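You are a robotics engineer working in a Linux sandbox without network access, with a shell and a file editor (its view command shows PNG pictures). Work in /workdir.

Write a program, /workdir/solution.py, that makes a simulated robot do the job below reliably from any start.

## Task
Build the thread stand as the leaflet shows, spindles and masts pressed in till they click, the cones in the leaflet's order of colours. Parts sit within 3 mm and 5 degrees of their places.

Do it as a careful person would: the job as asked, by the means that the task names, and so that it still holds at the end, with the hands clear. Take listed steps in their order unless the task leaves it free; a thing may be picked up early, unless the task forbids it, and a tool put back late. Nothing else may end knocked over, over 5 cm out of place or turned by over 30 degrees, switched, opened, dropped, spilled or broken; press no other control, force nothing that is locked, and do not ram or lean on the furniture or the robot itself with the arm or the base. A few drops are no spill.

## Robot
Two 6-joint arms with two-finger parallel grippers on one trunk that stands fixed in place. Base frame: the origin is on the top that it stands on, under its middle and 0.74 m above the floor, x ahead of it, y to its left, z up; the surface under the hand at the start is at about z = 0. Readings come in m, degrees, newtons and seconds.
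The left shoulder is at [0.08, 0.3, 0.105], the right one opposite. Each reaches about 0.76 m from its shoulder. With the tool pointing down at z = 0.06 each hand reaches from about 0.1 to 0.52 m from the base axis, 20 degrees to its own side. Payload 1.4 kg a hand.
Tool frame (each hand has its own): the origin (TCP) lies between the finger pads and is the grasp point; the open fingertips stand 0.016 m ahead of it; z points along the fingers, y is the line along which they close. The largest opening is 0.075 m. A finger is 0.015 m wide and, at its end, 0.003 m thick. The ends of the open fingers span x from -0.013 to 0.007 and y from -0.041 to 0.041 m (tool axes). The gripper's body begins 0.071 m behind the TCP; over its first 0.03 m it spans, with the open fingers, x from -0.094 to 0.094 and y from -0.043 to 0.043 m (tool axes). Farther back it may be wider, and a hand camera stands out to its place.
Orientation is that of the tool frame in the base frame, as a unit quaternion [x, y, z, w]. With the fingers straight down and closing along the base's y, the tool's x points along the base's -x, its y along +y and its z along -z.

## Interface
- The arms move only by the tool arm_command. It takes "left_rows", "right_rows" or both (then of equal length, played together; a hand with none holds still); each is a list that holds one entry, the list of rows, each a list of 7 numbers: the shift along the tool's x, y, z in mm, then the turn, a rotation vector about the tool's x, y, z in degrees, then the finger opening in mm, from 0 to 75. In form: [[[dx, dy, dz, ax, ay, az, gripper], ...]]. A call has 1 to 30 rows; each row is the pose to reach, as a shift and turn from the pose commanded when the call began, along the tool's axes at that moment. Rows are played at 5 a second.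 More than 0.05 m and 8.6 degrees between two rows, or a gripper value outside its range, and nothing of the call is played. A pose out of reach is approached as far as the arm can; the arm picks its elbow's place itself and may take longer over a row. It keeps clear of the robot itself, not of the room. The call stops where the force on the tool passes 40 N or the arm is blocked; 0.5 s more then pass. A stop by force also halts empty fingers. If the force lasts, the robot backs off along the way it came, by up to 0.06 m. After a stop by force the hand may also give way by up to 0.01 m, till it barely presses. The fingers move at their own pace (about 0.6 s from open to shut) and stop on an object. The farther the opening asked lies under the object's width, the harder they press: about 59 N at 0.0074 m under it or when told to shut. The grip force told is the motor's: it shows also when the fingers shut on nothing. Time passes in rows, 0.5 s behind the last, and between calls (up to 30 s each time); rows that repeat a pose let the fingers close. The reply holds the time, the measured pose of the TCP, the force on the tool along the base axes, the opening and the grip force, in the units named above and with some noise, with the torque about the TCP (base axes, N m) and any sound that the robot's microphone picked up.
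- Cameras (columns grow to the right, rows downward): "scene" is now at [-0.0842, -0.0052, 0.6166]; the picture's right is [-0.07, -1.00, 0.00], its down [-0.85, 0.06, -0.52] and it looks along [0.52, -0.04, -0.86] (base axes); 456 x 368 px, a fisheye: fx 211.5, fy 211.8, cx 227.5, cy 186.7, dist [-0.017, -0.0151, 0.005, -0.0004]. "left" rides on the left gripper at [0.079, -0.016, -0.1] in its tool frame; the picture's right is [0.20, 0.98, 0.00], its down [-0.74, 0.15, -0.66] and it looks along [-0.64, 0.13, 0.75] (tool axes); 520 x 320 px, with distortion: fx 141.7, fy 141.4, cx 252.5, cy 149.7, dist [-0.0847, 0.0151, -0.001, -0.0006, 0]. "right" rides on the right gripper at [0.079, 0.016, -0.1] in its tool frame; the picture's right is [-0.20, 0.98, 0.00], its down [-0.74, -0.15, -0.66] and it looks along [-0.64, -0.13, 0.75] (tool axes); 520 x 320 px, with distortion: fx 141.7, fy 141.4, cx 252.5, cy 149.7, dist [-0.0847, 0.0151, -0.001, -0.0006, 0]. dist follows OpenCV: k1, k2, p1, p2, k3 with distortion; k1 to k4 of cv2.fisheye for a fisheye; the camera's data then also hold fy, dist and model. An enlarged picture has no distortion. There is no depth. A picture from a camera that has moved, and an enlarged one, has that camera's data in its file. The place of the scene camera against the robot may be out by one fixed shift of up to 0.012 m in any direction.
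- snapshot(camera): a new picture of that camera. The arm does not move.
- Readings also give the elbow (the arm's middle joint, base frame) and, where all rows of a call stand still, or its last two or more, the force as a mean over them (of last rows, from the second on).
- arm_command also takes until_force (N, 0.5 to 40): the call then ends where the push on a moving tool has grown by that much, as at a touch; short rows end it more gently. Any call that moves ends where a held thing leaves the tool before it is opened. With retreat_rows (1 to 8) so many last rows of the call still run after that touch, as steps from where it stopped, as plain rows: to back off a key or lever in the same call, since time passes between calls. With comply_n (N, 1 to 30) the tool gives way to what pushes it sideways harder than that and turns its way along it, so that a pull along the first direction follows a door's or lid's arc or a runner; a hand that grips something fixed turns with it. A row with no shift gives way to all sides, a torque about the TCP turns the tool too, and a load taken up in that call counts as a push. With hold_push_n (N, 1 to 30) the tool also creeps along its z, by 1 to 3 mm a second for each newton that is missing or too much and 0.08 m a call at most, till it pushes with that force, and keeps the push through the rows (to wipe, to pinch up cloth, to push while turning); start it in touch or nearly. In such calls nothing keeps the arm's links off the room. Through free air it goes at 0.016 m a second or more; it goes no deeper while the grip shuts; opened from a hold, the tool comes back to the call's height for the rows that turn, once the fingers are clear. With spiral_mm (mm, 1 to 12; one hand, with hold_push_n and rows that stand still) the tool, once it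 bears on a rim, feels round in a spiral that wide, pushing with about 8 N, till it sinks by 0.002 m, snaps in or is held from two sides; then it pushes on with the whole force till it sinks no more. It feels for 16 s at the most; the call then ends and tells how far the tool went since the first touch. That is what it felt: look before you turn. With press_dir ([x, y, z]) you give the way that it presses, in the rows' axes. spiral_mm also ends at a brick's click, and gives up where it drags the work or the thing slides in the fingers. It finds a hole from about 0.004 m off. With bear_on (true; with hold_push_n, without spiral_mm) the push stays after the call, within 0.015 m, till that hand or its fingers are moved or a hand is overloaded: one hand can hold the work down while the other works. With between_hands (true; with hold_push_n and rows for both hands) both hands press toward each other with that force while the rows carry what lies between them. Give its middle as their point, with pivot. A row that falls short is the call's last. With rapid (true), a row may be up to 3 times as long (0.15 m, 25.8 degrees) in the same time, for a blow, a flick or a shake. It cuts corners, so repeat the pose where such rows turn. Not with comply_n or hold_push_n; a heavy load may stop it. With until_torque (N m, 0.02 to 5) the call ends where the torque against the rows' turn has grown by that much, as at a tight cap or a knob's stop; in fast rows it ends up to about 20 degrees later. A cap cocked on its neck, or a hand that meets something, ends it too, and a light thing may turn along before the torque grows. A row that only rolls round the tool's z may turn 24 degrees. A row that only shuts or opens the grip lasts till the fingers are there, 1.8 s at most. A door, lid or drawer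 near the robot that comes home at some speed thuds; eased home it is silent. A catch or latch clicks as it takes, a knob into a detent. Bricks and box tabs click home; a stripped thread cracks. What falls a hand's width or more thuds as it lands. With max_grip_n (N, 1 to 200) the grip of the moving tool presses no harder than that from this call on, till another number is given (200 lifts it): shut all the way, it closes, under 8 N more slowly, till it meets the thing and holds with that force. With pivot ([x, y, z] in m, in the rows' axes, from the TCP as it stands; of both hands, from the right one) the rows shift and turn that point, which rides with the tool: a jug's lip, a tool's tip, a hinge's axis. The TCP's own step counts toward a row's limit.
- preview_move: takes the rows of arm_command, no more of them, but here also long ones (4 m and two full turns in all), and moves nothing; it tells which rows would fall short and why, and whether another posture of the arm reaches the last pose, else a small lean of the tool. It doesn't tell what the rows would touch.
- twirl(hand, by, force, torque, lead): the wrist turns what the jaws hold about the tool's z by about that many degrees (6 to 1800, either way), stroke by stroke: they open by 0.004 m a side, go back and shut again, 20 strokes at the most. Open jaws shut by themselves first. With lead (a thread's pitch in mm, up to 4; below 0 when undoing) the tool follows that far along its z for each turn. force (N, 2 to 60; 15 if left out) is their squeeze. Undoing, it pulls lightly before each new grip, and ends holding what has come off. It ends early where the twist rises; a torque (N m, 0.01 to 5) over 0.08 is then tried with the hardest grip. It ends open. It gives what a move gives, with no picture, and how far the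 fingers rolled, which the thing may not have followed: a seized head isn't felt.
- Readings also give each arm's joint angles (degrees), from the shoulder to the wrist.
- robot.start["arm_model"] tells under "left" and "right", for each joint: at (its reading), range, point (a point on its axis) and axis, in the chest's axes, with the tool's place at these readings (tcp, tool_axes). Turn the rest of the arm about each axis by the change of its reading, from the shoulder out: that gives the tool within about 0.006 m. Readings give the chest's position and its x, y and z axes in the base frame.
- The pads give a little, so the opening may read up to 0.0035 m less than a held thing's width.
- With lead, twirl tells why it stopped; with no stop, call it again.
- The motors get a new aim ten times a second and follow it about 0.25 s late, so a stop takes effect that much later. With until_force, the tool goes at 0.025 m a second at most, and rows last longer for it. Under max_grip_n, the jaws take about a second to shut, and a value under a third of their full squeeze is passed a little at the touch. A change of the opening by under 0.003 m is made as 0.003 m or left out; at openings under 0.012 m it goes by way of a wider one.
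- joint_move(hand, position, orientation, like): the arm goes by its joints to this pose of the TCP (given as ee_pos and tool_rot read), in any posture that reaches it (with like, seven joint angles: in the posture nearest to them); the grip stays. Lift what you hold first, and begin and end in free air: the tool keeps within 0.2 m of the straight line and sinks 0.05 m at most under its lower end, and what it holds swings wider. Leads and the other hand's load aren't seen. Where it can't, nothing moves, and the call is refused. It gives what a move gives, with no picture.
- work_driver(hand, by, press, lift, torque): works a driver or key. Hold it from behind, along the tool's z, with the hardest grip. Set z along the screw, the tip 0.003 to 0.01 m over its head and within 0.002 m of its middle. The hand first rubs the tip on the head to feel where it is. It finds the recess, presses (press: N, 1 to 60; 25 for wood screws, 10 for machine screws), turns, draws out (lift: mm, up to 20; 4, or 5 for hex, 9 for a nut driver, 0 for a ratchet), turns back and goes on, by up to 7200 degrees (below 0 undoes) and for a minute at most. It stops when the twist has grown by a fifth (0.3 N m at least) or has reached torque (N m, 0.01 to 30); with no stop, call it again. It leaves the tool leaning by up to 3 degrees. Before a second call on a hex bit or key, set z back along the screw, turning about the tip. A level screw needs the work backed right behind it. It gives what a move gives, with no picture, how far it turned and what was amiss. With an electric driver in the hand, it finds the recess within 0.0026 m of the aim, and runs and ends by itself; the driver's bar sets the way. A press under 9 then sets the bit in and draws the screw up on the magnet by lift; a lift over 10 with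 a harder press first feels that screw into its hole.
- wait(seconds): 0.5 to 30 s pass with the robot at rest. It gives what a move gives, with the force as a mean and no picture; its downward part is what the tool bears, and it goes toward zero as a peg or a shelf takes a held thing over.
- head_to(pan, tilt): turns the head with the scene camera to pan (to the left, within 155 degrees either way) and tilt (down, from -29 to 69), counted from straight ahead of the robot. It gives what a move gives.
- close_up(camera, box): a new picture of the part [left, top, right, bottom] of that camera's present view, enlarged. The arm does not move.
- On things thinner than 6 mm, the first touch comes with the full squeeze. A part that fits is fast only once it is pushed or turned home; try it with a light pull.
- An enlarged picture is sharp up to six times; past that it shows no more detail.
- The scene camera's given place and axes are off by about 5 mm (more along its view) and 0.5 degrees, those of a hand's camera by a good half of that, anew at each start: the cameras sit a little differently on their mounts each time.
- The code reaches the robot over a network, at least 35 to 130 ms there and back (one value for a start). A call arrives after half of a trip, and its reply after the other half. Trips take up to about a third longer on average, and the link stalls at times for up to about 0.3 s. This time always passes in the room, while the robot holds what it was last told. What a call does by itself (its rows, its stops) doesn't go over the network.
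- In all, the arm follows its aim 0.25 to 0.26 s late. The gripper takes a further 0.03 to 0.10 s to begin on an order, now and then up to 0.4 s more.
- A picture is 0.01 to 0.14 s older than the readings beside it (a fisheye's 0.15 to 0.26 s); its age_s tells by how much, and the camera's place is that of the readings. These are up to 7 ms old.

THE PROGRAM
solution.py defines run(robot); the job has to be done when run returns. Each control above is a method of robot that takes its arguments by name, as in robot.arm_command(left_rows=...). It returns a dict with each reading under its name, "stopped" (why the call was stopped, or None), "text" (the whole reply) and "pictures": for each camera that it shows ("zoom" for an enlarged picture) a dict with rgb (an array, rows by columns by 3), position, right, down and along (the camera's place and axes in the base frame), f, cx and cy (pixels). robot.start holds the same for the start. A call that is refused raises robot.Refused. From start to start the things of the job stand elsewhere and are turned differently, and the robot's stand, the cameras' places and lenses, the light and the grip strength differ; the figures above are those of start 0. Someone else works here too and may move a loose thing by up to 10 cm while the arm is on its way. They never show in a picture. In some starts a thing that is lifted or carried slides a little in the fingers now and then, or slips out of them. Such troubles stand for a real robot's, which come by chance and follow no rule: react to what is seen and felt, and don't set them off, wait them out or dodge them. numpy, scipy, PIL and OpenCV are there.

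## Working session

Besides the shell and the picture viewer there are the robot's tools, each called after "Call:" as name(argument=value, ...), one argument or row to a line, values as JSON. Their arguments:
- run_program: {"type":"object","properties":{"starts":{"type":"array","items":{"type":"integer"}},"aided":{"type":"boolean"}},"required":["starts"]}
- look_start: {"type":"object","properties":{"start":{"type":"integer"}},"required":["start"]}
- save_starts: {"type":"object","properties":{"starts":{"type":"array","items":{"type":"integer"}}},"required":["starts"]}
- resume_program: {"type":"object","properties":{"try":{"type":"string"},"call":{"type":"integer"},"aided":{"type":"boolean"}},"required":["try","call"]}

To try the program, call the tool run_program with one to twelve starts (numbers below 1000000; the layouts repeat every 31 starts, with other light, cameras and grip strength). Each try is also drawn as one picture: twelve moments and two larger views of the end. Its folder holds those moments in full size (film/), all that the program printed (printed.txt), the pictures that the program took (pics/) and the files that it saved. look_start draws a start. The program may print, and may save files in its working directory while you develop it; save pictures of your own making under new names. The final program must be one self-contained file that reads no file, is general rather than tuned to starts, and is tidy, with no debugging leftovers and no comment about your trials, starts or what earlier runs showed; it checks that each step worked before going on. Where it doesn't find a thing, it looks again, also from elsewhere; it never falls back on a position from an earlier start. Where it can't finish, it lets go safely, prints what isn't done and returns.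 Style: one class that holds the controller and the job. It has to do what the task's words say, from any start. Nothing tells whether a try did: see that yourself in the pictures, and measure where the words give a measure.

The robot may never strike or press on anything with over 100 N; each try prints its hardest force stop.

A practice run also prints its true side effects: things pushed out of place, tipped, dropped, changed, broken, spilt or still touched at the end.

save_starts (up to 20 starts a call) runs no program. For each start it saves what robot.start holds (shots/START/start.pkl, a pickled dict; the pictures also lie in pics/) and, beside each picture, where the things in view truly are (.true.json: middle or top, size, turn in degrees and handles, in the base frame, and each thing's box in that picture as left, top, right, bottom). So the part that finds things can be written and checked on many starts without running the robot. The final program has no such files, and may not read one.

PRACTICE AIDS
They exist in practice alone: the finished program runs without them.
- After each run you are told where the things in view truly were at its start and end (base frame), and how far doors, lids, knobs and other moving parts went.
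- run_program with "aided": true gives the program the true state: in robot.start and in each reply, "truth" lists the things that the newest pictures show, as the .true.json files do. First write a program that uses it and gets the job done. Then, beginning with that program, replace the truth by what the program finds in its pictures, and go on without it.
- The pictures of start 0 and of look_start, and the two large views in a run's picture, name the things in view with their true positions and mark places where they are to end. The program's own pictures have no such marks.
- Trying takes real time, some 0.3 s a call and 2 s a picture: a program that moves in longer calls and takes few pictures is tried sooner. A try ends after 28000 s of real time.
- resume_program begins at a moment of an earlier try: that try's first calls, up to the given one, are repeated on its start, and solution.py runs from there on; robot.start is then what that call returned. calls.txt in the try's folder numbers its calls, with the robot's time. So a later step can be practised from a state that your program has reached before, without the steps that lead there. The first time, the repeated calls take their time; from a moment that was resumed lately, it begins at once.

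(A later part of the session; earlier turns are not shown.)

```bash
cd /workdir && cat src/70_job.py | head -420
```

```text
# ---------------------------------------------------------------- the job

class Hitch(Exception):
    """A step did not go as it should."""


@contextmanager
def forgiving():
    """A hitch ends this block, and the job goes on."""
    try:
        yield
    except Hitch as hitch:
        print(f'trying again: {hitch}')


@contextmanager
def shunning(arm, T):
    """If this block fails for any reason but a slip, later plans prefer other poses than T."""
    try:
        yield
    except Hitch as hitch:
        arm.shunned += [] if 'left the tool' in str(hitch) else [T] * (3 if 'reach' in str(hitch) else 1)
        raise


class Slot:
    """A place for a part: its pose in the base's frame, and how far above it the part engages."""

    def __init__(self, name, kind, T, entry=0.0, colour=None):
        self.name, self.kind, self.T, self.entry, self.colour = name, kind, T, entry, colour or COLOUR_OF[kind]
        self.pressed = self.done = False

    def part(self, base):
        return Thing(self.kind, base @ self.T, colour=self.colour)


def stand_slots(colours):
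    """The places on the stand, in the leaflet's order."""
    steps = [('spindle', SPINDLE_HOLES, -0.016, 0.016), ('holder', SPINDLE_HOLES, 0.0, 0.085),
             ('cone', SPINDLE_HOLES, 0.0045, 0.08), ('mast', MAST_HOLES, -0.016, 0.016)]
    slots = [Slot(f'{kind} {k + 1}', kind, pose(hole + height * UP), entry, colours[k] if kind == 'cone' else None)
             for kind, holes, height, entry in steps for k, hole in enumerate(holes)]
    for slot in slots:
        slot.pressed = slot.colour == 'steel'
    return slots + [Slot('the guide bar', 'bar', pose(0.134 * UP), 0.018)]


SQUEEZE = {'spindle': 200, 'mast': 200, 'holder': 25, 'cone': 20, 'bar': 40}
PARKED = np.array([98.0, 12.0, 55.0, 80.0, 0.0, 0.0])
LOOKOUTS = [('right', 0.06, -0.28, 0), ('right', 0.09, -0.15, 70), ('right', -0.12, -0.3, -10), ('right', -0.2, -0.1, 80),
            ('left', 0.09, 0.2, -70), ('left', 0.03, 0.3, 0), ('left', -0.15, 0.4, 30), ('left', -0.2, 0.12, -80)]
ROUNDS, REGRIP, SCENE_DOUBT = 60, 3.0, 0.0012


class Job:
    def __init__(self, robot):
        self.robot = robot
        self.arms = [ArmState(hand, robot.start) for hand in ('right', 'left')]
        self.scene = self.base = self.bench = self.rack = None
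        self.fixtures = HEAD_POST + [arm_links(hand, PARKED)[0] for hand in SIDE]
        self.loose, self.slots, self.mirages = [], [], []
        self.clicked = False

    # ------------------------------------------------------------ moving

    def call(self, name, **arguments):
        reply = getattr(self.robot, name)(**arguments)
        for arm in self.arms:
            arm.update(reply)
        heard = [line for line in reply['text'].splitlines() if line.startswith('heard')]
        self.clicked |= any('snap' in line or 'click' in line for line in heard)
        return reply

    def play(self, arm, poses, **options):
        """Commands these poses, in rows short enough."""
        path = []
        for before, T in zip([arm.command] + poses, poses):
            distance, angle = gap(before, T)
            count = int(max(distance / 0.045, angle / 8)) + 1
            path += [blend(before, T, (k + 1) / count) for k in range(count)]
        for first in range(0, len(path), 30):
            steps = [inverse(arm.command) @ T for T in path[first:first + 30]]
            rows = [np.r_[1000 * D[:3, 3], np.degrees(rotvec(D[:3, :3])), 1000 * arm.opening].tolist() for D in steps]
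            try:
                reply = self.call('arm_command', **{arm.hand + '_rows': [rows]}, **options)
            except self.robot.Refused as refusal:
                raise Hitch(f'a move was refused: {refusal}')
            arm.command = path[first:first + 30][-1]
            if reply['stopped'] or 'out of reach' in reply['text']:
                self.lose_step()
                arm.halted = True
                if 'left the tool' in reply['text']:
                    arm.held = None
                raise Hitch(f"the {arm.hand} arm stopped: {reply['stopped'] or 'out of reach'}")

    def follow(self, arm, poses):
        """Takes the tool through these true poses; each joint's command leads by its friction and its load."""
        q, commands = arm.q, []
        lead = joints_for(arm.hand, arm.command) - bearing(arm, q)
        for T in poses:
            before, q = q, arm.joints_to(T)
            lead = np.clip(np.clip(lead, -FRICTION, FRICTION) + 4 * (q - before), -FRICTION, FRICTION)
            commands.append(tool_pose(arm.hand, bearing(arm, q) + lead))
        self.play(arm, commands + commands[-1:])

    def glide(self, arm, T, step=0.012):
        """Goes straight to T."""
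        start = arm.tool
        distance, angle = gap(start, T)
        count = int(max(distance / step, angle / 4)) + 1
        self.follow(arm, [blend(start, T, (k + 1) / count) for k in range(count)])

    def travel(self, arm, T):
        """Goes to T round whatever is in the way."""
        if not arm.in_step:
            self.regain_step(arm)
        points = hand_points(arm.hand, round(1000 * max(arm.width, arm.opening)))
        if arm.held:
            points = np.vstack([points, apply(arm.held.T, arm.held.surface(0.008))])
        path = route(arm.hand, arm.tool, T, points, self.obstacles())
        self.follow(arm, [tool_pose(arm.hand, q) for q in path[1:]])

    def settle(self, arm, T, points, tolerance):
        """Brings these points of the tool where pose T has them, moving as few joints as will do."""
        boost, last = np.zeros(6), np.zeros(6)
        weights = np.r_[np.tile([2 / tolerance, 2 / tolerance, 1000], len(points)), 170, 170, 125]
        for _ in range(8):
            now = arm.tool
            misses, twist = apply(T, points) - apply(now, points), difference(T, now)[3:]
            if (np.linalg.norm(misses[:, :2], axis=1).max() < tolerance and abs(misses[:, 2]).max() < 0.003
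                    and np.linalg.norm(twist) < np.radians(1)):
                return
            _, origins, axes = arm_chain(arm.hand, arm.q)
            J = np.vstack([joint_twists(origins, axes, p)[:3] for p in apply(now, points)] + [axes.T])
            J, wanted, options = np.radians(J) * weights[:, None], np.r_[misses.ravel(), twist] * weights, []
            for use in np.array(list(product((True, False), repeat=6))[:-1]):
                step = np.zeros(6)
                step[use] = np.linalg.lstsq(J[:, use], wanted, rcond=None)[0]
                options.append((((J @ step - wanted) ** 2).sum() + ((J * JERK)[:, use] ** 2).sum(), step))
            step = min(options, key=lambda option: option[0])[1]
            way, before = np.sign(step), arm.q
            boost = np.where(way == last, boost, 0)
            idle = np.clip(joints_for(arm.hand, arm.command) - bearing(arm, before), -0.7 * FRICTION, 0.7 * FRICTION)
            q = bearing(arm, before) + np.where(way != 0, step + way * (FRICTION + boost), idle)
            self.play(arm, [tool_pose(arm.hand, np.clip(q, JOINT_LOW, JOINT_HIGH))])
            boost, last = boost + 0.12 * ((arm.q - before) * way < 0.5 * abs(step)), way

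    def set_fingers(self, arm, opening, **options):
        arm.opening = opening
        self.play(arm, [arm.command], **options)

    def lose_step(self):
        """A stop or a joint move sets the commanded poses of both arms to about the measured ones."""
        for arm in self.arms:
            arm.command, arm.in_step = arm.read.copy(), False

    def regain_step(self, arm):
        """A joint move on the spot makes this arm's commanded pose exactly known again."""
        T = shifted(arm.read, 0.002 * UP)
        try:
            self.call('joint_move', hand=arm.hand, position=T[:3, 3].tolist(),
                      orientation=Rot.from_matrix(T[:3, :3]).as_quat().tolist())
            self.lose_step()
            arm.command, arm.in_step = T, True
        except self.robot.Refused:
            pass

    def rise(self, arm, height):
        start = arm.tool
        self.follow(arm, [tool_pose(arm.hand, raised(arm.hand, start, h)) for h in np.arange(0.01, height, 0.02)])
        arm.halted = False

    def hover(self, arm, point, yaw, tilt):
        """Goes to a point given in the workplace's frame; the hand leans more where it has to."""
        T = pose(apply(self.bench, point), tool_axes(yaw, tilt))
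        self.travel(arm, tool_pose(arm.hand, raised(arm.hand, T, 0)))
        self.register(arm)

    def park(self, arm):
        T = tool_pose(arm.hand, PARKED * [SIDE[arm.hand], 1, 1, 1, 1, 1])
        if gap(arm.tool, T)[0] > 0.04:
            self.travel(arm, T)

    # ------------------------------------------------------------ seeing

    def built(self):
        return [slot.part(self.base) for slot in self.slots if slot.done]

    def things(self, but=None):
        stand = [Thing('base', self.base)] + self.built() if self.base is not None else []
        return [t for t in stand + self.loose + ([self.rack] if self.rack else []) if t is not but]

    def obstacles(self, but=None):
        return self.fixtures + self.things(but)

    def floor(self, point):
        """The height of what a thing at this place rests on."""
        supports = [Thing('mat', self.bench, [MAT]), Thing('base', self.base)] + ([self.rack] if self.rack else [])
        return max([0.0] + [t.box[1, 2] for t in supports if t.distance(np.r_[point[:2], MAT_Z]) < 0.001])

    def zoom(self, arm, points, margin=0.0):
        """An enlarged picture of these points, by this arm's camera or, for None, by the scene camera."""
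        wide = View(arm.lens, arm.camera_at(arm.q)[0]) if arm else self.scene
        points = np.array([p + d for p in points for d in margin * np.vstack([np.eye(3), -np.eye(3)])])
        points = points[(points - wide.eye) @ wide.T[:3, 2] > 0.5 * np.linalg.norm(points - wide.eye, axis=1)]
        if len(points) == 0:
            return None
        uv = np.clip(wide.project(points), 0, [wide.w, wide.h])
        box = np.r_[np.floor(uv.min(0)), np.ceil(uv.max(0))].astype(int)
        if min(box[2:] - box[:2]) < 8:
            return None
        picture = self.robot.close_up(camera=arm.hand if arm else 'scene', box=box.tolist())['pictures']['zoom']
        view = View(picture, wide.T, arm.white if arm else self.scene.white)
        view.cover = list(HEAD_POST)
        for other in self.arms:
            solids, links = hand_solids(other.hand, other.width), arm_links(other.hand, other.q + np.degrees(other.x[:6]))
            view.cover += [Thing('robot', other.tool, solids[:7] if other is arm else solids)]
            view.cover += links[:2] if other is arm else links
        return view

    def sight(self, guess, reaches):
        """The base's pose near this guess, as the scene camera sees it, or None."""
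        view = self.zoom(None, apply(guess, BASE_CORNERS), 0.015 + reaches[0])
        sighting = view and next(filter(None, (sight_base(view, guess, reach) for reach in reaches)), None)
        if sighting is None or sighting.marks < 3:
            return None

        def misses(x):
            return sighting.misses(self.scene.T, nudged(guess, np.array([x[0], x[1], 0, 0, 0, x[2]])))
        x = least_squares(misses, np.zeros(3), x_scale=0.01, loss='soft_l1', f_scale=0.4).x
        return nudged(guess, np.array([x[0], x[1], 0, 0, 0, x[2]])) if np.median(abs(misses(x))) < 0.5 else None

    def track_base(self, far=False):
        """Finds where the base lies now; with `far` also where it has been moved a long way."""
        base = self.sight(self.base, (0.006, 0.02))
        if base is None and far:
            base = next(filter(lambda T: T is not None, (self.sight(T, (0.03,)) for T in base_guesses(self.overview()))), None)
        if base is not None:
            self.base = base

    def register(self, arm):
        """Lets the hand's camera see the base, to learn where the hand truly is."""
        reach = min(0.05, 2.5 * np.linalg.norm(arm.doubts(self.base[:3, 3])) + 0.004)
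        view = self.zoom(arm, apply(self.base, BASE_TOP), max(0.012, reach))
        if view is None:
            return False
        sighting = sight_base(view, self.base, reach)
        if sighting is None and 0.012 <= reach < 0.025:
            sighting = sight_base(view, self.base, 0.011)
        if sighting is None or not arm.learn(arm.joints_of(view.data), sighting.view.T, sighting.information(self.base)):
            return False
        if arm.white is None:
            arm.white = white_of(sighting.view, self.base)
        return True

    def look_at(self, part, arm=None):
        """The loose part as it lies now, or None if it is not there. It also shows the arm where its hand is."""
        near, far = arm and self.zoom(arm, part.points(), 0.025), self.zoom(None, part.points(), 0.02)
        views, others = [view for view in (near, far) if view], self.things(part)
        if near:
            near.doubts = arm.doubts(part.centre, SCENE_DOUBT)
        found = fit(part, views, resting_spread(part, 0.005), others)
        if arm and (part.lean > 25 or found.match < 0.45):
            free = fit(fit(part, views, motions(0.007, 7), others), views, motions(0.003, 3), others)
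            found = max(found, free, key=lambda f: f.match)
        if part.kind == 'bar':
            rolled = fit(found.turned([0, 1, 0], np.copysign(90, found.T[2, 0])), views, resting_spread(found, 0.003), others)
            found = max(found, rolled, key=lambda f: f.match * (0.3 + np.mean([eyelet_share(v, f) for v in views] or [0])))
        if part.kind == 'mast' and part.lean > 45:
            found = max(found, fit(found.turned([1, 0, 0], 180), views, motions(0.002, 1), others), key=lambda f: f.match)
        if found.match < LEAST_MATCH[part.kind]:
            return None
        return found.at(shifted(found.T, -arm.adjust(found.centre, -found.drift, SCENE_DOUBT))) if near else found

    def search(self, overview, arm, kind, colour, count):
        """Looks closely at each patch of the colour in the overview, till `count` such parts are known."""
        part, found = Thing(kind, np.eye(4), colour=colour), []
        printed = [t for t in self.fixtures if t.kind == 'leaflet']
        alike = [t for t in self.things() if t.colour == part.colour or t.kind == 'base' and kind != 'holder']
        area = Thing('area', self.bench, [OWN_AREA])
        for point in patches(overview, part.colour, 0.008, area, printed + alike)[:count + 4] if count > 0 else ():
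            if any(t.distance(point) < 0.012 for t in found):
                continue
            view = self.zoom(arm, [point], 1.3 * part.radius + 0.01)
            thing = view and identify(part, view, point, self.things() + found, self.floor)
            if self.credible(thing) and area.distance(thing.centre * [1, 1, 0]) < 0.005 and min(
                    t.distance(thing.centre) for t in self.things() + found + printed) > 0.004:
                found.append(thing)
            if sum(t.match > 0.5 for t in found) >= count:
                break
        return sorted(found, key=lambda t: -t.match)[:max(count, 0)]

    def overview(self, arm=None):
        return self.zoom(arm, apply(self.bench, OWN_AREA.surface(0.05)))

    def missing(self, kind, colour=None):
        """How many such parts are neither on the stand nor known to lie anywhere."""
        return (sum(slot.kind == kind and colour in (None, slot.colour) for slot in self.slots)
                - sum(thing.kind == kind and colour in (None, thing.colour) for thing in self.things()))

    def search_holes(self, overview):
        """Finds the rack, and the missing rods that stand in it or loosely in the base."""
        before, racks = self.rack, [self.rack and self.look_at(self.rack)]
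        self.rack = None
        self.rack = racks[0] or next(iter(self.search(overview, None, 'rack', None, 1)), before)
        if before and gap(before.T, self.rack.T)[0] > 0.005:
            self.loose = [t for t in self.loose if t.kind not in RODS]
        rods = [Thing(kind, self.rack.T @ pose(socket)) for kind, socket in RACK_SOCKETS if self.rack]
        rods += [slot.part(shifted(self.base, 0.006 * UP)) for slot in self.slots if before and slot.pressed and not slot.done]
        for rod in rods:
            if self.missing(rod.kind) > 0 and all(gap(t.T, rod.T)[0] > 0.01 for t in self.loose):
                self.loose += filter(self.credible, [self.look_at(rod)])

    def search_rods(self, arm):
        """Looks over the workplace, piece by piece, for missing rods that lie about."""
        rods, found = [Thing(kind, np.eye(4)) for kind in RODS if self.missing(kind) > 0], []
        known = [t for t in self.obstacles() if t.kind not in ('ground', 'base', 'rack')] + [Thing('rim', self.base, BASE_RIM)]
        for place in apply(self.bench, TILES) if rods else ():
            view = (arm is None or np.linalg.norm(place - arm.tool[:3, 3]) < 0.38) and self.zoom(arm, [place], 0.14)
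            for rod in rods if view else ():
                for score, ends in steel_streaks(view, place, rod, known):
                    guess = laid(rod, view.eye, ends, self.obstacles())
                    now = fit(guess, [view], motions([0.002, 0.002, 0.008], [1.5, 1.5, 0], guess.T[:3, :3]), known, 2)
                    found.append((score * now.match, now))
        for score, rod in sorted(found, key=lambda pair: -pair[0]):
            if (score > 0.27 and self.missing(rod.kind) > 0 and self.credible(rod)
                    and all(t.distance(rod.points(0.01)).mean() > 0.02 for t in self.loose if t.kind in RODS)):
                self.loose.append(rod)

    def credible(self, part):
        """Whether this is a part, and not one that a closer look has shown to be none."""
        return part and all(t.kind != part.kind or np.linalg.norm(t.centre - part.centre) > 0.006 for t in self.mirages)

    def survey(self, arm=None):
        """Checks that the loose parts are where they were, and looks for those that are missing."""
        overview = self.overview(arm)
        if overview is None:
            return
        for part in [t for t in self.loose if t.colour != 'steel' and arm is None]:
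            now = fit(part, [overview], resting_spread(part, 0.002), self.things(part), 1)
            if now.seen > 0.3 and (now.match < 0.3 or gap(now.T, part.T)[0] > 0.006):
                self.replace(part, self.look_at(part))
        for kind, colour in [('bar', None), ('holder', None)] + [('cone', colour) for colour in THREADS]:
            self.loose += self.search(overview, arm, kind, colour, self.missing(kind, colour))
        if arm is None and max(map(self.missing, RODS)) > 0:
            self.search_holes(overview)
        self.search_rods(arm)

    def seek(self, kinds):
        """Looks round with the hands' cameras till no part of these kinds is missing."""
        for hand, x, y, yaw in LOOKOUTS:
            if max(map(self.missing, kinds)) <= 0:
                break
            arm, other = sorted(self.arms, key=lambda a: a.hand != hand)
            self.park(other)
            self.hover(arm, [x, y, 0.21], yaw, 25)
            self.survey(arm)
        for arm in self.arms:
            self.park(arm)

    def replace(self, part, now):
        self.loose = [t for t in self.loose if t is not part] + ([now] if now else [])

    def inspect(self):
        """Looks whether the uppermost parts sit in their places. One that is caught out of it counts as loose."""
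        done = [slot for slot in self.slots if slot.done]
        if not done:
            return
        view = self.zoom(None, np.vstack([part.outline for part in self.built()]), 0.015)
        for k, slot in enumerate(done):
            if any(np.allclose(slot.T[:2, 3], later.T[:2, 3]) and later.kind != 'bar' for later in done[k + 1:]):
                continue
            part = slot.part(self.base)
            now = fit(part, [view], motions([0.001, 0.001, 0.003], [2, 2, 0.3]), self.things(), 2)
            if not seated(now, part):
                now = fit(part, [self.zoom(None, part.points(), 0.05)], motions([0.002, 0.002, 0.015], [5, 5, 1]), self.things())
                slot.done = seated(now, part) or now.seen < 0.2
                if not slot.done and now.match > 0.45:
                    self.loose.append(now)

    def gauge(self, arm):
        """Measures how the part lies in the fingers, and where the hand is with it."""
        for widen in (1, 3, 8):
            tool = arm.tool
            part = arm.held.at(tool @ arm.held.T)
            spread = motions(np.array([0.002 * widen, 0.0007, 0.002 * widen]), [0.7, 2.5 * widen, 0.7], tool[:3, :3],
                             tool[:3, 3], part.centre)
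            near, far = (self.zoom(camera, part.points(), 0.008 * widen) for camera in (arm, None))
            if far:
                far.doubts = arm.doubts(part.centre)
            found = fit(part, [view for view in (near, far) if view], spread)
            if found.match > (0.4 if part.kind in RODS else 0.26):
                arm.held = found.at(inverse(tool) @ found.T)
                arm.adjust(found.centre, found.drift)
                return True
        return False

    # ------------------------------------------------------------ getting ready

    def calibrate_mount(self, arm):
        """Finds how the camera sits on the hand, by the fingertips against the wall."""
        for yaw in (10, -10, 25):
            yaw *= SIDE[arm.hand]
            self.travel(arm, pose(arm_foot(arm.hand) + turn(UP, yaw) @ [0.3, 0, 0.32], tool_axes(yaw, 78)))
            view = self.zoom(arm, apply(arm.tool, fingertips(arm.width)), 0.014)
            mount = mount_from_fingertips(View(view.data, arm.given_mount), arm.width)
            if mount is not None:
                arm.mount = mount
                return

    def find_base(self):
        for pan, tilt in ((-5, 55), (15, 55), (-25, 50)):
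            self.call('head_to', pan=pan, tilt=tilt)
            self.scene = View(self.robot.snapshot(camera='scene')['pictures']['scene'])
            for guess in base_guesses(self.scene):
                sighting = sight_base(self.zoom(None, apply(guess, BASE_CORNERS), 0.03), guess, 0.04)
                if sighting and sighting.marks >= 9:
                    self.base = level_frame(self.scene.T @ inverse(sighting.view.T) @ guess)
```

```bash
cd /workdir && cat src/70_job.py | tail -n +421
```

```text
                    self.scene = self.scene.moved(self.base @ inverse(guess) @ sighting.view.T)
                    sighting = sight_base(self.zoom(None, apply(self.base, BASE_CORNERS), 0.015), self.base, 0.006)
                    self.scene = View(self.scene.data, sighting.view.T, white_of(sighting.view, self.base))
                    return
        raise Hitch('the base is not to be seen')

    def read_leaflet(self):
        leaflet = next(t for t in self.fixtures if t.kind == 'leaflet')
        for points in (apply(leaflet.T, LEAFLET_CONES.reshape(-1, 3)), leaflet.outline):
            order = colour_order(self.zoom(None, points, 0.02), leaflet.T)
            if order:
                return order
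        raise Hitch('the colours on the leaflet could not be read')

    def calibrate_arm(self, arm):
        """Shows the base to the hand's camera from several sides."""
        side = SIDE[arm.hand]
        for place, yaw, tilt in (([-0.08, 0.1, 0.2], 25, 25), ([0.0, 0.05, 0.24], 0, 35), ([0.0, -0.03, 0.2], 25, 40),
                                 ([0.05, 0.1, 0.2], -20, 25), ([0.0, 0.3, 0.22], -65, 15)):
            point = np.array(place) * [1, side, 1]
            self.hover(arm, point, heading(apply(self.bench, point) - arm_foot(arm.hand)) + yaw * side, tilt)
        self.park(arm)
        if arm.white is None:
            raise Hitch(f'the {arm.hand} camera does not see the base')

    def prepare(self):
        for arm in self.arms:
            self.rise(arm, 0.2)
            self.calibrate_mount(arm)
            self.park(arm)
        self.find_base()
        self.bench = self.base
        self.fixtures += [Thing('ground', np.eye(4), [Block((-0.3, 1), (-1, 1), (-0.2, 0))]),
                          Thing('ground', self.bench, [MAT]), Thing('rest', self.bench, BAR_REST),
                          Thing('leaflet', self.bench @ LEAFLET_PLACE, [LEAFLET])]
        self.fixtures += [Thing('leaflet', self.bench @ T, [block]) for T, block in NEIGHBOURS]
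        self.slots = stand_slots(self.read_leaflet())
        self.survey()
        for arm in self.arms:
            self.calibrate_arm(arm)
        self.seek(SQUEEZE)

    # ------------------------------------------------------------ choosing

    def lift_for(self, part):
        """The straight way by which a part comes free of what it stands in or on."""
        foot = apply(inverse(self.base), part.T[:3, 3])
        entries = [slot.entry + slot.T[2, 3] - foot[2] for slot in self.slots
                   if slot.kind == part.kind and np.linalg.norm(foot[:2] - slot.T[:2, 3]) < 0.01 and part.lean < 30]
        along = part.T[:3, 2] if part.kind in RODS and part.lean < 30 else UP
        return max([0.04] + [entry + 0.018 for entry in entries]) * along

    def way_to(self, targets, arm, grip, obstacles, bound=NEVER):
        """The cheapest way to bring a part in this grip to one of the targets: slots, each with its price."""
        best = None
        for slot, price in sorted(targets, key=lambda target: target[1]):
            if price >= bound or slot.entry and not grip.camera_below and slot.kind != 'bar':
                continue
            part = slot.part(self.base)
            eased = part.kind == 'holder' and not slot.entry and part.lean < 10
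            way = best_way(arm, part, grip.eased() if eased else grip, (slot.entry + 0.018 if slot.entry else 0.04) * UP,
                           obstacles, bound - price, self.scene.eye if slot.entry else None, slot.pressed)
            if way:
                bound = way.cost + price
                best = way._replace(cost=bound, slot=slot)
        return best

    def plan(self, part, targets, arms, bound=NEVER, but=None):
        """The cheapest plan to take the part to one of the targets."""
        best, obstacles, lift = None, self.obstacles(but or part), self.lift_for(part)
        least = min([NEVER] + [price for _, price in targets])
        for grip, arm in product(grips(part.kind), arms):
            left = bound - grip.cost
            take = left > least and best_way(arm, part, grip, lift, obstacles, left - least)
            put = take and self.way_to(targets, arm, grip, obstacles, left - take.cost)
            if put:
                bound = grip.cost + take.cost + put.cost
                best = Plan(bound, arm, part, grip, take, put, targets)
        return best

    def free_places(self, part):
        """Level places within easy reach that have the most room round them."""
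        others = [t for t in self.obstacles(part) if t.kind != 'ground']
        places = grid(np.arange(-0.28, 0.16, 0.02), np.arange(-0.36, 0.52, 0.02), MAT_Z - BASE_Z).reshape(-1, 3)
        to_edge = abs(Block(*zip(MAT.low[:2], MAT.high[:2]), (-1, 1)).distance(places))
        places = apply(self.bench, places[to_edge > 0.03])
        reach = np.min([abs(np.linalg.norm((places - arm_foot(hand))[:, :2], axis=1) - 0.31) for hand in SIDE], axis=0)
        room = np.min([t.distance(places + 0.01 * UP) for t in others], axis=0)
        merit = np.minimum(room, 0.09) - 0.3 * np.maximum(reach - 0.04, 0)
        for _ in range(4):
            place = places[np.argmax(merit)]
            merit[np.linalg.norm(places - place, axis=1) < 0.11] = -1
            yield place

    def spots(self, part, lying):
        """Slots where the part may be set down for a while, lying or standing."""
        poses, entry, turns = [], 0.0, resting_turns(part.kind, heading(self.bench[:3, 1]))
        if part.kind in RODS and not lying:
            poses, entry = [self.rack.T @ pose(at) for kind, at in RACK_SOCKETS if self.rack and kind == part.kind], 0.018
        elif part.kind == 'bar' and not lying:
            poses = [self.bench @ BAR_ON_REST]
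        else:
            for place, R in product(self.free_places(part), turns if part.kind == 'bar' else turns[1:] if lying else turns[:1]):
                height = self.floor(place) - ((part.corners - part.middle) @ R.T)[:, 2].min()
                poses.append(pose(np.r_[place[:2], height] - R @ part.middle, R))
        others = [t for t in self.obstacles(part) if t.kind not in ('ground', 'rest', 'rack' if entry else '')]
        return [Slot('a free place', part.kind, inverse(self.base) @ T, entry, part.colour) for T in poses
                if clearances(part.at(T).points()[None], others)[0] > 0.012]

    def detour(self, part, targets, bound):
        """A plan that first sets the part down where it is better to take."""
        best, aside = None, []
        for lying in (False, True):
            onward, limit = targets + aside, bound - REGRIP
            for spot in self.spots(part, lying):
                then = self.plan(spot.part(self.base), onward, self.arms, limit, part)
                if then:
                    aside, limit = aside + [(spot, REGRIP + then.cost)], min(limit, then.cost + 3)
            best = self.plan(part, aside, self.arms, bound) or best
            bound = best.cost if best else bound
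        return best

    def choose(self, slots):
        """The plan for the next part of this step. What lies on the base is in the way, and goes first."""
        parts = [t for t in self.loose if t.kind == slots[0].kind]
        in_way = [t for t in parts if Thing('base', self.base).distance(t.points()).min() < 0.003 and t.centre[2] > BASE_Z]
        options = []
        for part in sorted(in_way or parts, key=lambda t: (t.lean < 45) == (t.kind == 'cone')):
            others = [t for t in self.loose if t is not part]
            targets = [(slot, 0.0) for slot in slots if slot.colour == part.colour
                       and all(t.distance(slot.part(self.base).points(0.01)).min() > 0.002 for t in others)][:1]
            plan = self.plan(part, targets, self.arms)
            if plan and plan.cost < 5:
                return plan
            options.append((plan.cost if plan else NEVER, part, targets, plan))
        for cost, part, targets, plan in sorted(options, key=lambda option: option[0]):
            plan = cost > 9 and self.detour(part, targets, cost) or plan
            if plan:
                return plan
        raise Hitch(f'there is no way to take a {slots[0].kind}')

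    # ------------------------------------------------------------ handling

    def approach(self, plan):
        """Brings the open hand near the part and looks at it. Gives the plan for the part as it lies now."""
        arm = plan.arm
        for _ in range(4):
            arm.opening = arm.loose_opening = plan.take.opening
            with shunning(arm, plan.take.T):
                self.travel(arm, shifted(plan.take.T, plan.take.free))
            self.register(arm)
            before, part = plan.part, self.look_at(plan.part, arm)
            self.replace(before, part)
            if part is None:
                self.mirages.append(before)
                raise Hitch(f'a {before.kind} is not where it was')
            if gap(before.T, part.T)[0] < 0.006 and gap(before.T, part.T)[1] < 7:
                take = plan.take._replace(T=part.T @ inverse(before.T) @ plan.take.T)
                return plan._replace(part=part, take=take)
            plan = self.plan(part, plan.targets, [arm], plan.cost + 6)
            if plan is None:
                raise Hitch(f'a {part.kind} lies otherwise than thought')
        raise Hitch(f'a {part.kind} does not keep still')

    def take(self, plan):
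        """Grips the part and lifts it. The fingertips touch the ground beside a lying rod."""
        arm, part, T = plan.arm, plan.part, plan.take.T
        for share in (0.75, 0.15):
            self.glide(arm, shifted(T, share * plan.take.free))
        if part.kind in RODS and part.lean > 45:
            self.settle(arm, shifted(T, 0.15 * plan.take.free), np.zeros((1, 3)), 0.0015)
            self.glide(arm, shifted(T, -0.004 * UP), 0.004)
        else:
            self.glide(arm, T, 0.005)
            self.settle(arm, T, np.zeros((1, 3)), 0.0015)
        self.set_fingers(arm, 0.0, max_grip_n=SQUEEZE[part.kind])
        self.replace(part, None)
        if not 0.5 * plan.grip.width < arm.width < plan.grip.width + 0.005:
            raise Hitch(f'the fingers did not close on the {part.kind}')
        held, grip = inverse(arm.tool) @ part.T, inverse(part.T) @ T
        R = swing(held[:3, :3] @ grip[:3, 1], [0, 1, 0]) @ held[:3, :3]
        arm.held = part.at(pose(apply(held, grip[:3, 3]) * [1, 0, 1] - R @ grip[:3, 3], R))
        self.glide(arm, shifted(arm.tool, plan.take.carry))

    def tool_for(self, arm, goal, near):
        """The tool's pose that puts the held part at `goal`, turned about its axis to lie nearest to `near`."""
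        spin = heading((inverse(goal) @ near @ arm.held.T)[:3, 0])
        if arm.held.kind == 'bar':
            spin = 180 * round(spin / 180)
        return goal @ pose([0, 0, 0], turn(UP, spin)) @ inverse(arm.held.T)

    def guiding_points(self, arm):
        return apply(arm.held.T, MAST_HOLES if arm.held.kind == 'bar' else np.zeros((1, 3)))

    def heights_over(self, arm, slot):
        return (apply(arm.tool, self.guiding_points(arm)) - (self.base @ slot.T)[:3, 3])[:, 2]

    def on_pins(self, slot, doubt):
        """The bar's place on the masts' pins as they stand; the masts may lean by about `doubt` degrees."""
        offsets = []
        for hole, mast in zip(apply(self.base, MAST_HOLES), [part for part in self.built() if part.kind == 'mast']):
            spread = motions(np.zeros(3), [0.3 + doubt, doubt, 0], about=hole, centre=mast.centre)
            now = fit(mast, [self.zoom(None, mast.points(), 0.012)], spread, self.things())
            offsets.append(apply(now.T - mast.T, [0, 0, mast.height]) * (now.match > LEAST_MATCH['mast']))
        yaw = (offsets[1] - offsets[0]) @ self.base[:3, 0] / np.ptp(MAST_HOLES[:, 1])
        return nudged(self.base @ slot.T, np.r_[np.mean(offsets, axis=0)[:2], 0, 0, 0, yaw])

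    def shoulder_turn(self, arm, q):
        """The turn of the shoulder alone that lowers the held part, at posture q, by a millimetre."""
        before, after = (apply(tool_pose(arm.hand, q + k * SHOULDER), self.guiding_points(arm)) for k in (0, 1))
        return SHOULDER * 0.001 / (before - after)[:, 2].mean()

    def dip(self, arm, millimetres):
        """Lowers the held part by the shoulder alone: joints that start together do not keep step."""
        before = joints_for(arm.hand, arm.command)
        after = bearing(arm, arm.q) + millimetres * self.shoulder_turn(arm, arm.q) + 1.6 * FRICTION
        self.play(arm, [tool_pose(arm.hand, before + t * SHOULDER * (after - before)) for t in (0.4, 0.7, 1)])

    def aim(self, arm, slot, way, goal):
        """Holds the part, by sight, where a dip will take it into the mouth of `goal`."""
        tolerance = 0.0015 if slot.kind == 'cone' else 0.0007 if slot.kind == 'bar' else 0.0005
        for attempt in range(5):
            self.register(arm)
            if not self.gauge(arm):
                raise Hitch(f'{slot.name} is not to be seen in the fingers')
            q = arm.joints_to(shifted(self.tool_for(arm, goal, way.T), (slot.entry + 0.002) * UP))
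            height = np.clip(1000 * (self.heights_over(arm, slot).mean() - slot.entry), 4.5, 7)
            T, points = arm.tool_at(q - (height - 2) * self.shoulder_turn(arm, q)), self.guiding_points(arm)
            misses = apply(T, points) - apply(arm.tool, points)
            if attempt and np.linalg.norm(misses[:, :2], axis=1).max() < 1.4 * tolerance and abs(misses[:, 2]).max() < 0.003:
                return
            if abs(misses).max() > 0.004:
                self.glide(arm, T)
            self.settle(arm, T, points, tolerance)

    def press(self, arm, slot, way):
        """Pushes a rod straight down, harder and harder, till it clicks."""
        seat, self.clicked = self.tool_for(arm, self.base @ slot.T, way.T), False
        for force in range(6, 34, 3):
            height = self.heights_over(arm, slot)[0]
            if self.clicked or height < -0.008:
                break
            q = pushing(arm.hand, arm.joints_to(shifted(seat, height * UP)), arm.held.T[:3, 3], force)
            self.play(arm, [tool_pose(arm.hand, np.clip(q, JOINT_LOW + 0.5, JOINT_HIGH - 0.5))] * 2)
        self.play(arm, [blend(arm.command, arm.read, t) for t in (0.4, 0.7, 0.9)])
        return self.clicked

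    def insert(self, arm, way):
        """Puts the held part into or onto its place. After a miss it aims anew, and a little to the sides."""
        slot = way.slot
        along = unit((self.base @ slot.T)[:3, 3] * [1, 1, 0] - self.scene.eye * [1, 1, 0])
        across = cross(UP, along)
        for tries, offset in enumerate((0, 0, -along, along, across, -across, -2 * along, 2 * along)):
            self.track_base()
            goal = self.on_pins(slot, 0.1 + 0.1 * tries) if slot.kind == 'bar' else self.base @ slot.T
            goal = shifted(goal, 0.001 * offset)
            self.aim(arm, slot, way, goal)
            seat, self.clicked = self.tool_for(arm, goal, way.T), False
            self.dip(arm, 1000 * (self.heights_over(arm, slot).mean() - slot.entry) + 4.5)
            self.glide(arm, shifted(seat, (slot.entry - 0.01) * UP), 0.004)
            if self.heights_over(arm, slot).max() < slot.entry - 0.0055:
                if slot.pressed:
                    if self.clicked or self.press(arm, slot, way):
                        return
                else:
                    self.glide(arm, shifted(seat, 0.0005 * UP), 0.007)
                    if self.heights_over(arm, slot).max() < 0.008:
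                        return
            self.glide(arm, shifted(seat, (slot.entry + 0.008) * UP), 0.007)
        raise Hitch(f'{slot.name} does not go in')

    def set_down(self, arm, way):
        """Lowers the held part till it rests on the free place."""
        part = arm.held.at(way.T @ arm.held.T)
        self.glide(arm, shifted(way.T, (self.floor(part.centre) - part.box[0, 2] - 0.001) * UP), 0.006)

    def put(self, arm, targets):
        """Brings the held part to one of the targets, and lets it go there."""
        def find_way():
            return self.way_to(targets, arm, Grip(inverse(arm.held.T), arm.width + 0.0015), self.obstacles())

        for _ in range(3):
            way, before = find_way(), arm.held.T
            if way is None:
                raise Hitch(f'the {arm.held.kind} cannot be put down in this grip')
            with shunning(arm, way.T):
                self.travel(arm, shifted(way.T, way.carry))
            self.register(arm)
            self.gauge(arm)
            if gap(before, arm.held.T)[0] < 0.006 and gap(before, arm.held.T)[1] < 6:
                break
        with shunning(arm, way.T):
            if way.slot.entry:
                self.insert(arm, way)
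            else:
                self.set_down(arm, way)
        arm.held, way.slot.done = None, True
        self.set_fingers(arm, way.opening)
        self.glide(arm, shifted(arm.tool, way.free))

    def carry_out(self, plan):
        """Takes a part and puts it in its place; if that fails with the part in the hand, it is set down."""
        arm = plan.arm
        with forgiving():
            arm.failures += 1
            if arm.failures % 3 == 0:
                arm.forget()
                self.calibrate_arm(arm)
            plan = self.approach(plan)
            with shunning(arm, plan.take.T):
                self.take(plan)
            self.put(arm, plan.targets)
            arm.failures = 0
        for aside in (False, True, True):
            with forgiving():
                if arm.held:
                    self.rise(arm, 0.04)
                    self.put(arm, [(spot, REGRIP * lying) for lying in (False, True) for spot in self.spots(arm.held, lying)]
                             if aside else plan.targets)
        self.stand_clear(arm)

    def stand_clear(self, arm):
        """Opens the hand, lifts it off whatever it is at, and takes the arm out of the way."""
        for _ in range(3):
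            with forgiving():
                part, arm.held = arm.held and arm.held.at(arm.tool @ arm.held.T), None
                if part:
                    self.glide(arm, shifted(arm.tool, (self.floor(part.centre) - part.box[0, 2]) * UP))
                if arm.opening == 0 or arm.halted:
                    self.set_fingers(arm, arm.loose_opening)
                    self.rise(arm, 0.08)
                return self.park(arm)

    # ------------------------------------------------------------ the whole

    def build(self):
        stuck = 0
        for _ in range(ROUNDS):
            self.track_base(far=True)
            self.inspect()
            waiting = [slot for slot in self.slots if not slot.done]
            if not waiting or stuck > 2:
                return
            kind = waiting[0].kind
            try:
                self.survey()
                self.seek([kind])
                plan = self.choose([slot for slot in waiting if slot.kind == kind])
            except Hitch as hitch:
                print(f'looking again: {hitch}')
                self.loose, self.mirages, stuck = [t for t in self.loose if t.kind != kind], [], stuck + 1
                for arm in self.arms:
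                    self.stand_clear(arm)
                continue
            self.carry_out(plan)

    def run(self):
        try:
            self.prepare()
            self.build()
        except Hitch as hitch:
            print(f'giving up: {hitch}')
        for arm in self.arms:
            self.stand_clear(arm)
        waiting = [slot.name for slot in self.slots if not slot.done]
        print('not done: ' + ', '.join(waiting or ['the stand']) if waiting or not self.slots else 'the stand is built')


def run(robot):
    Job(robot).run()
```

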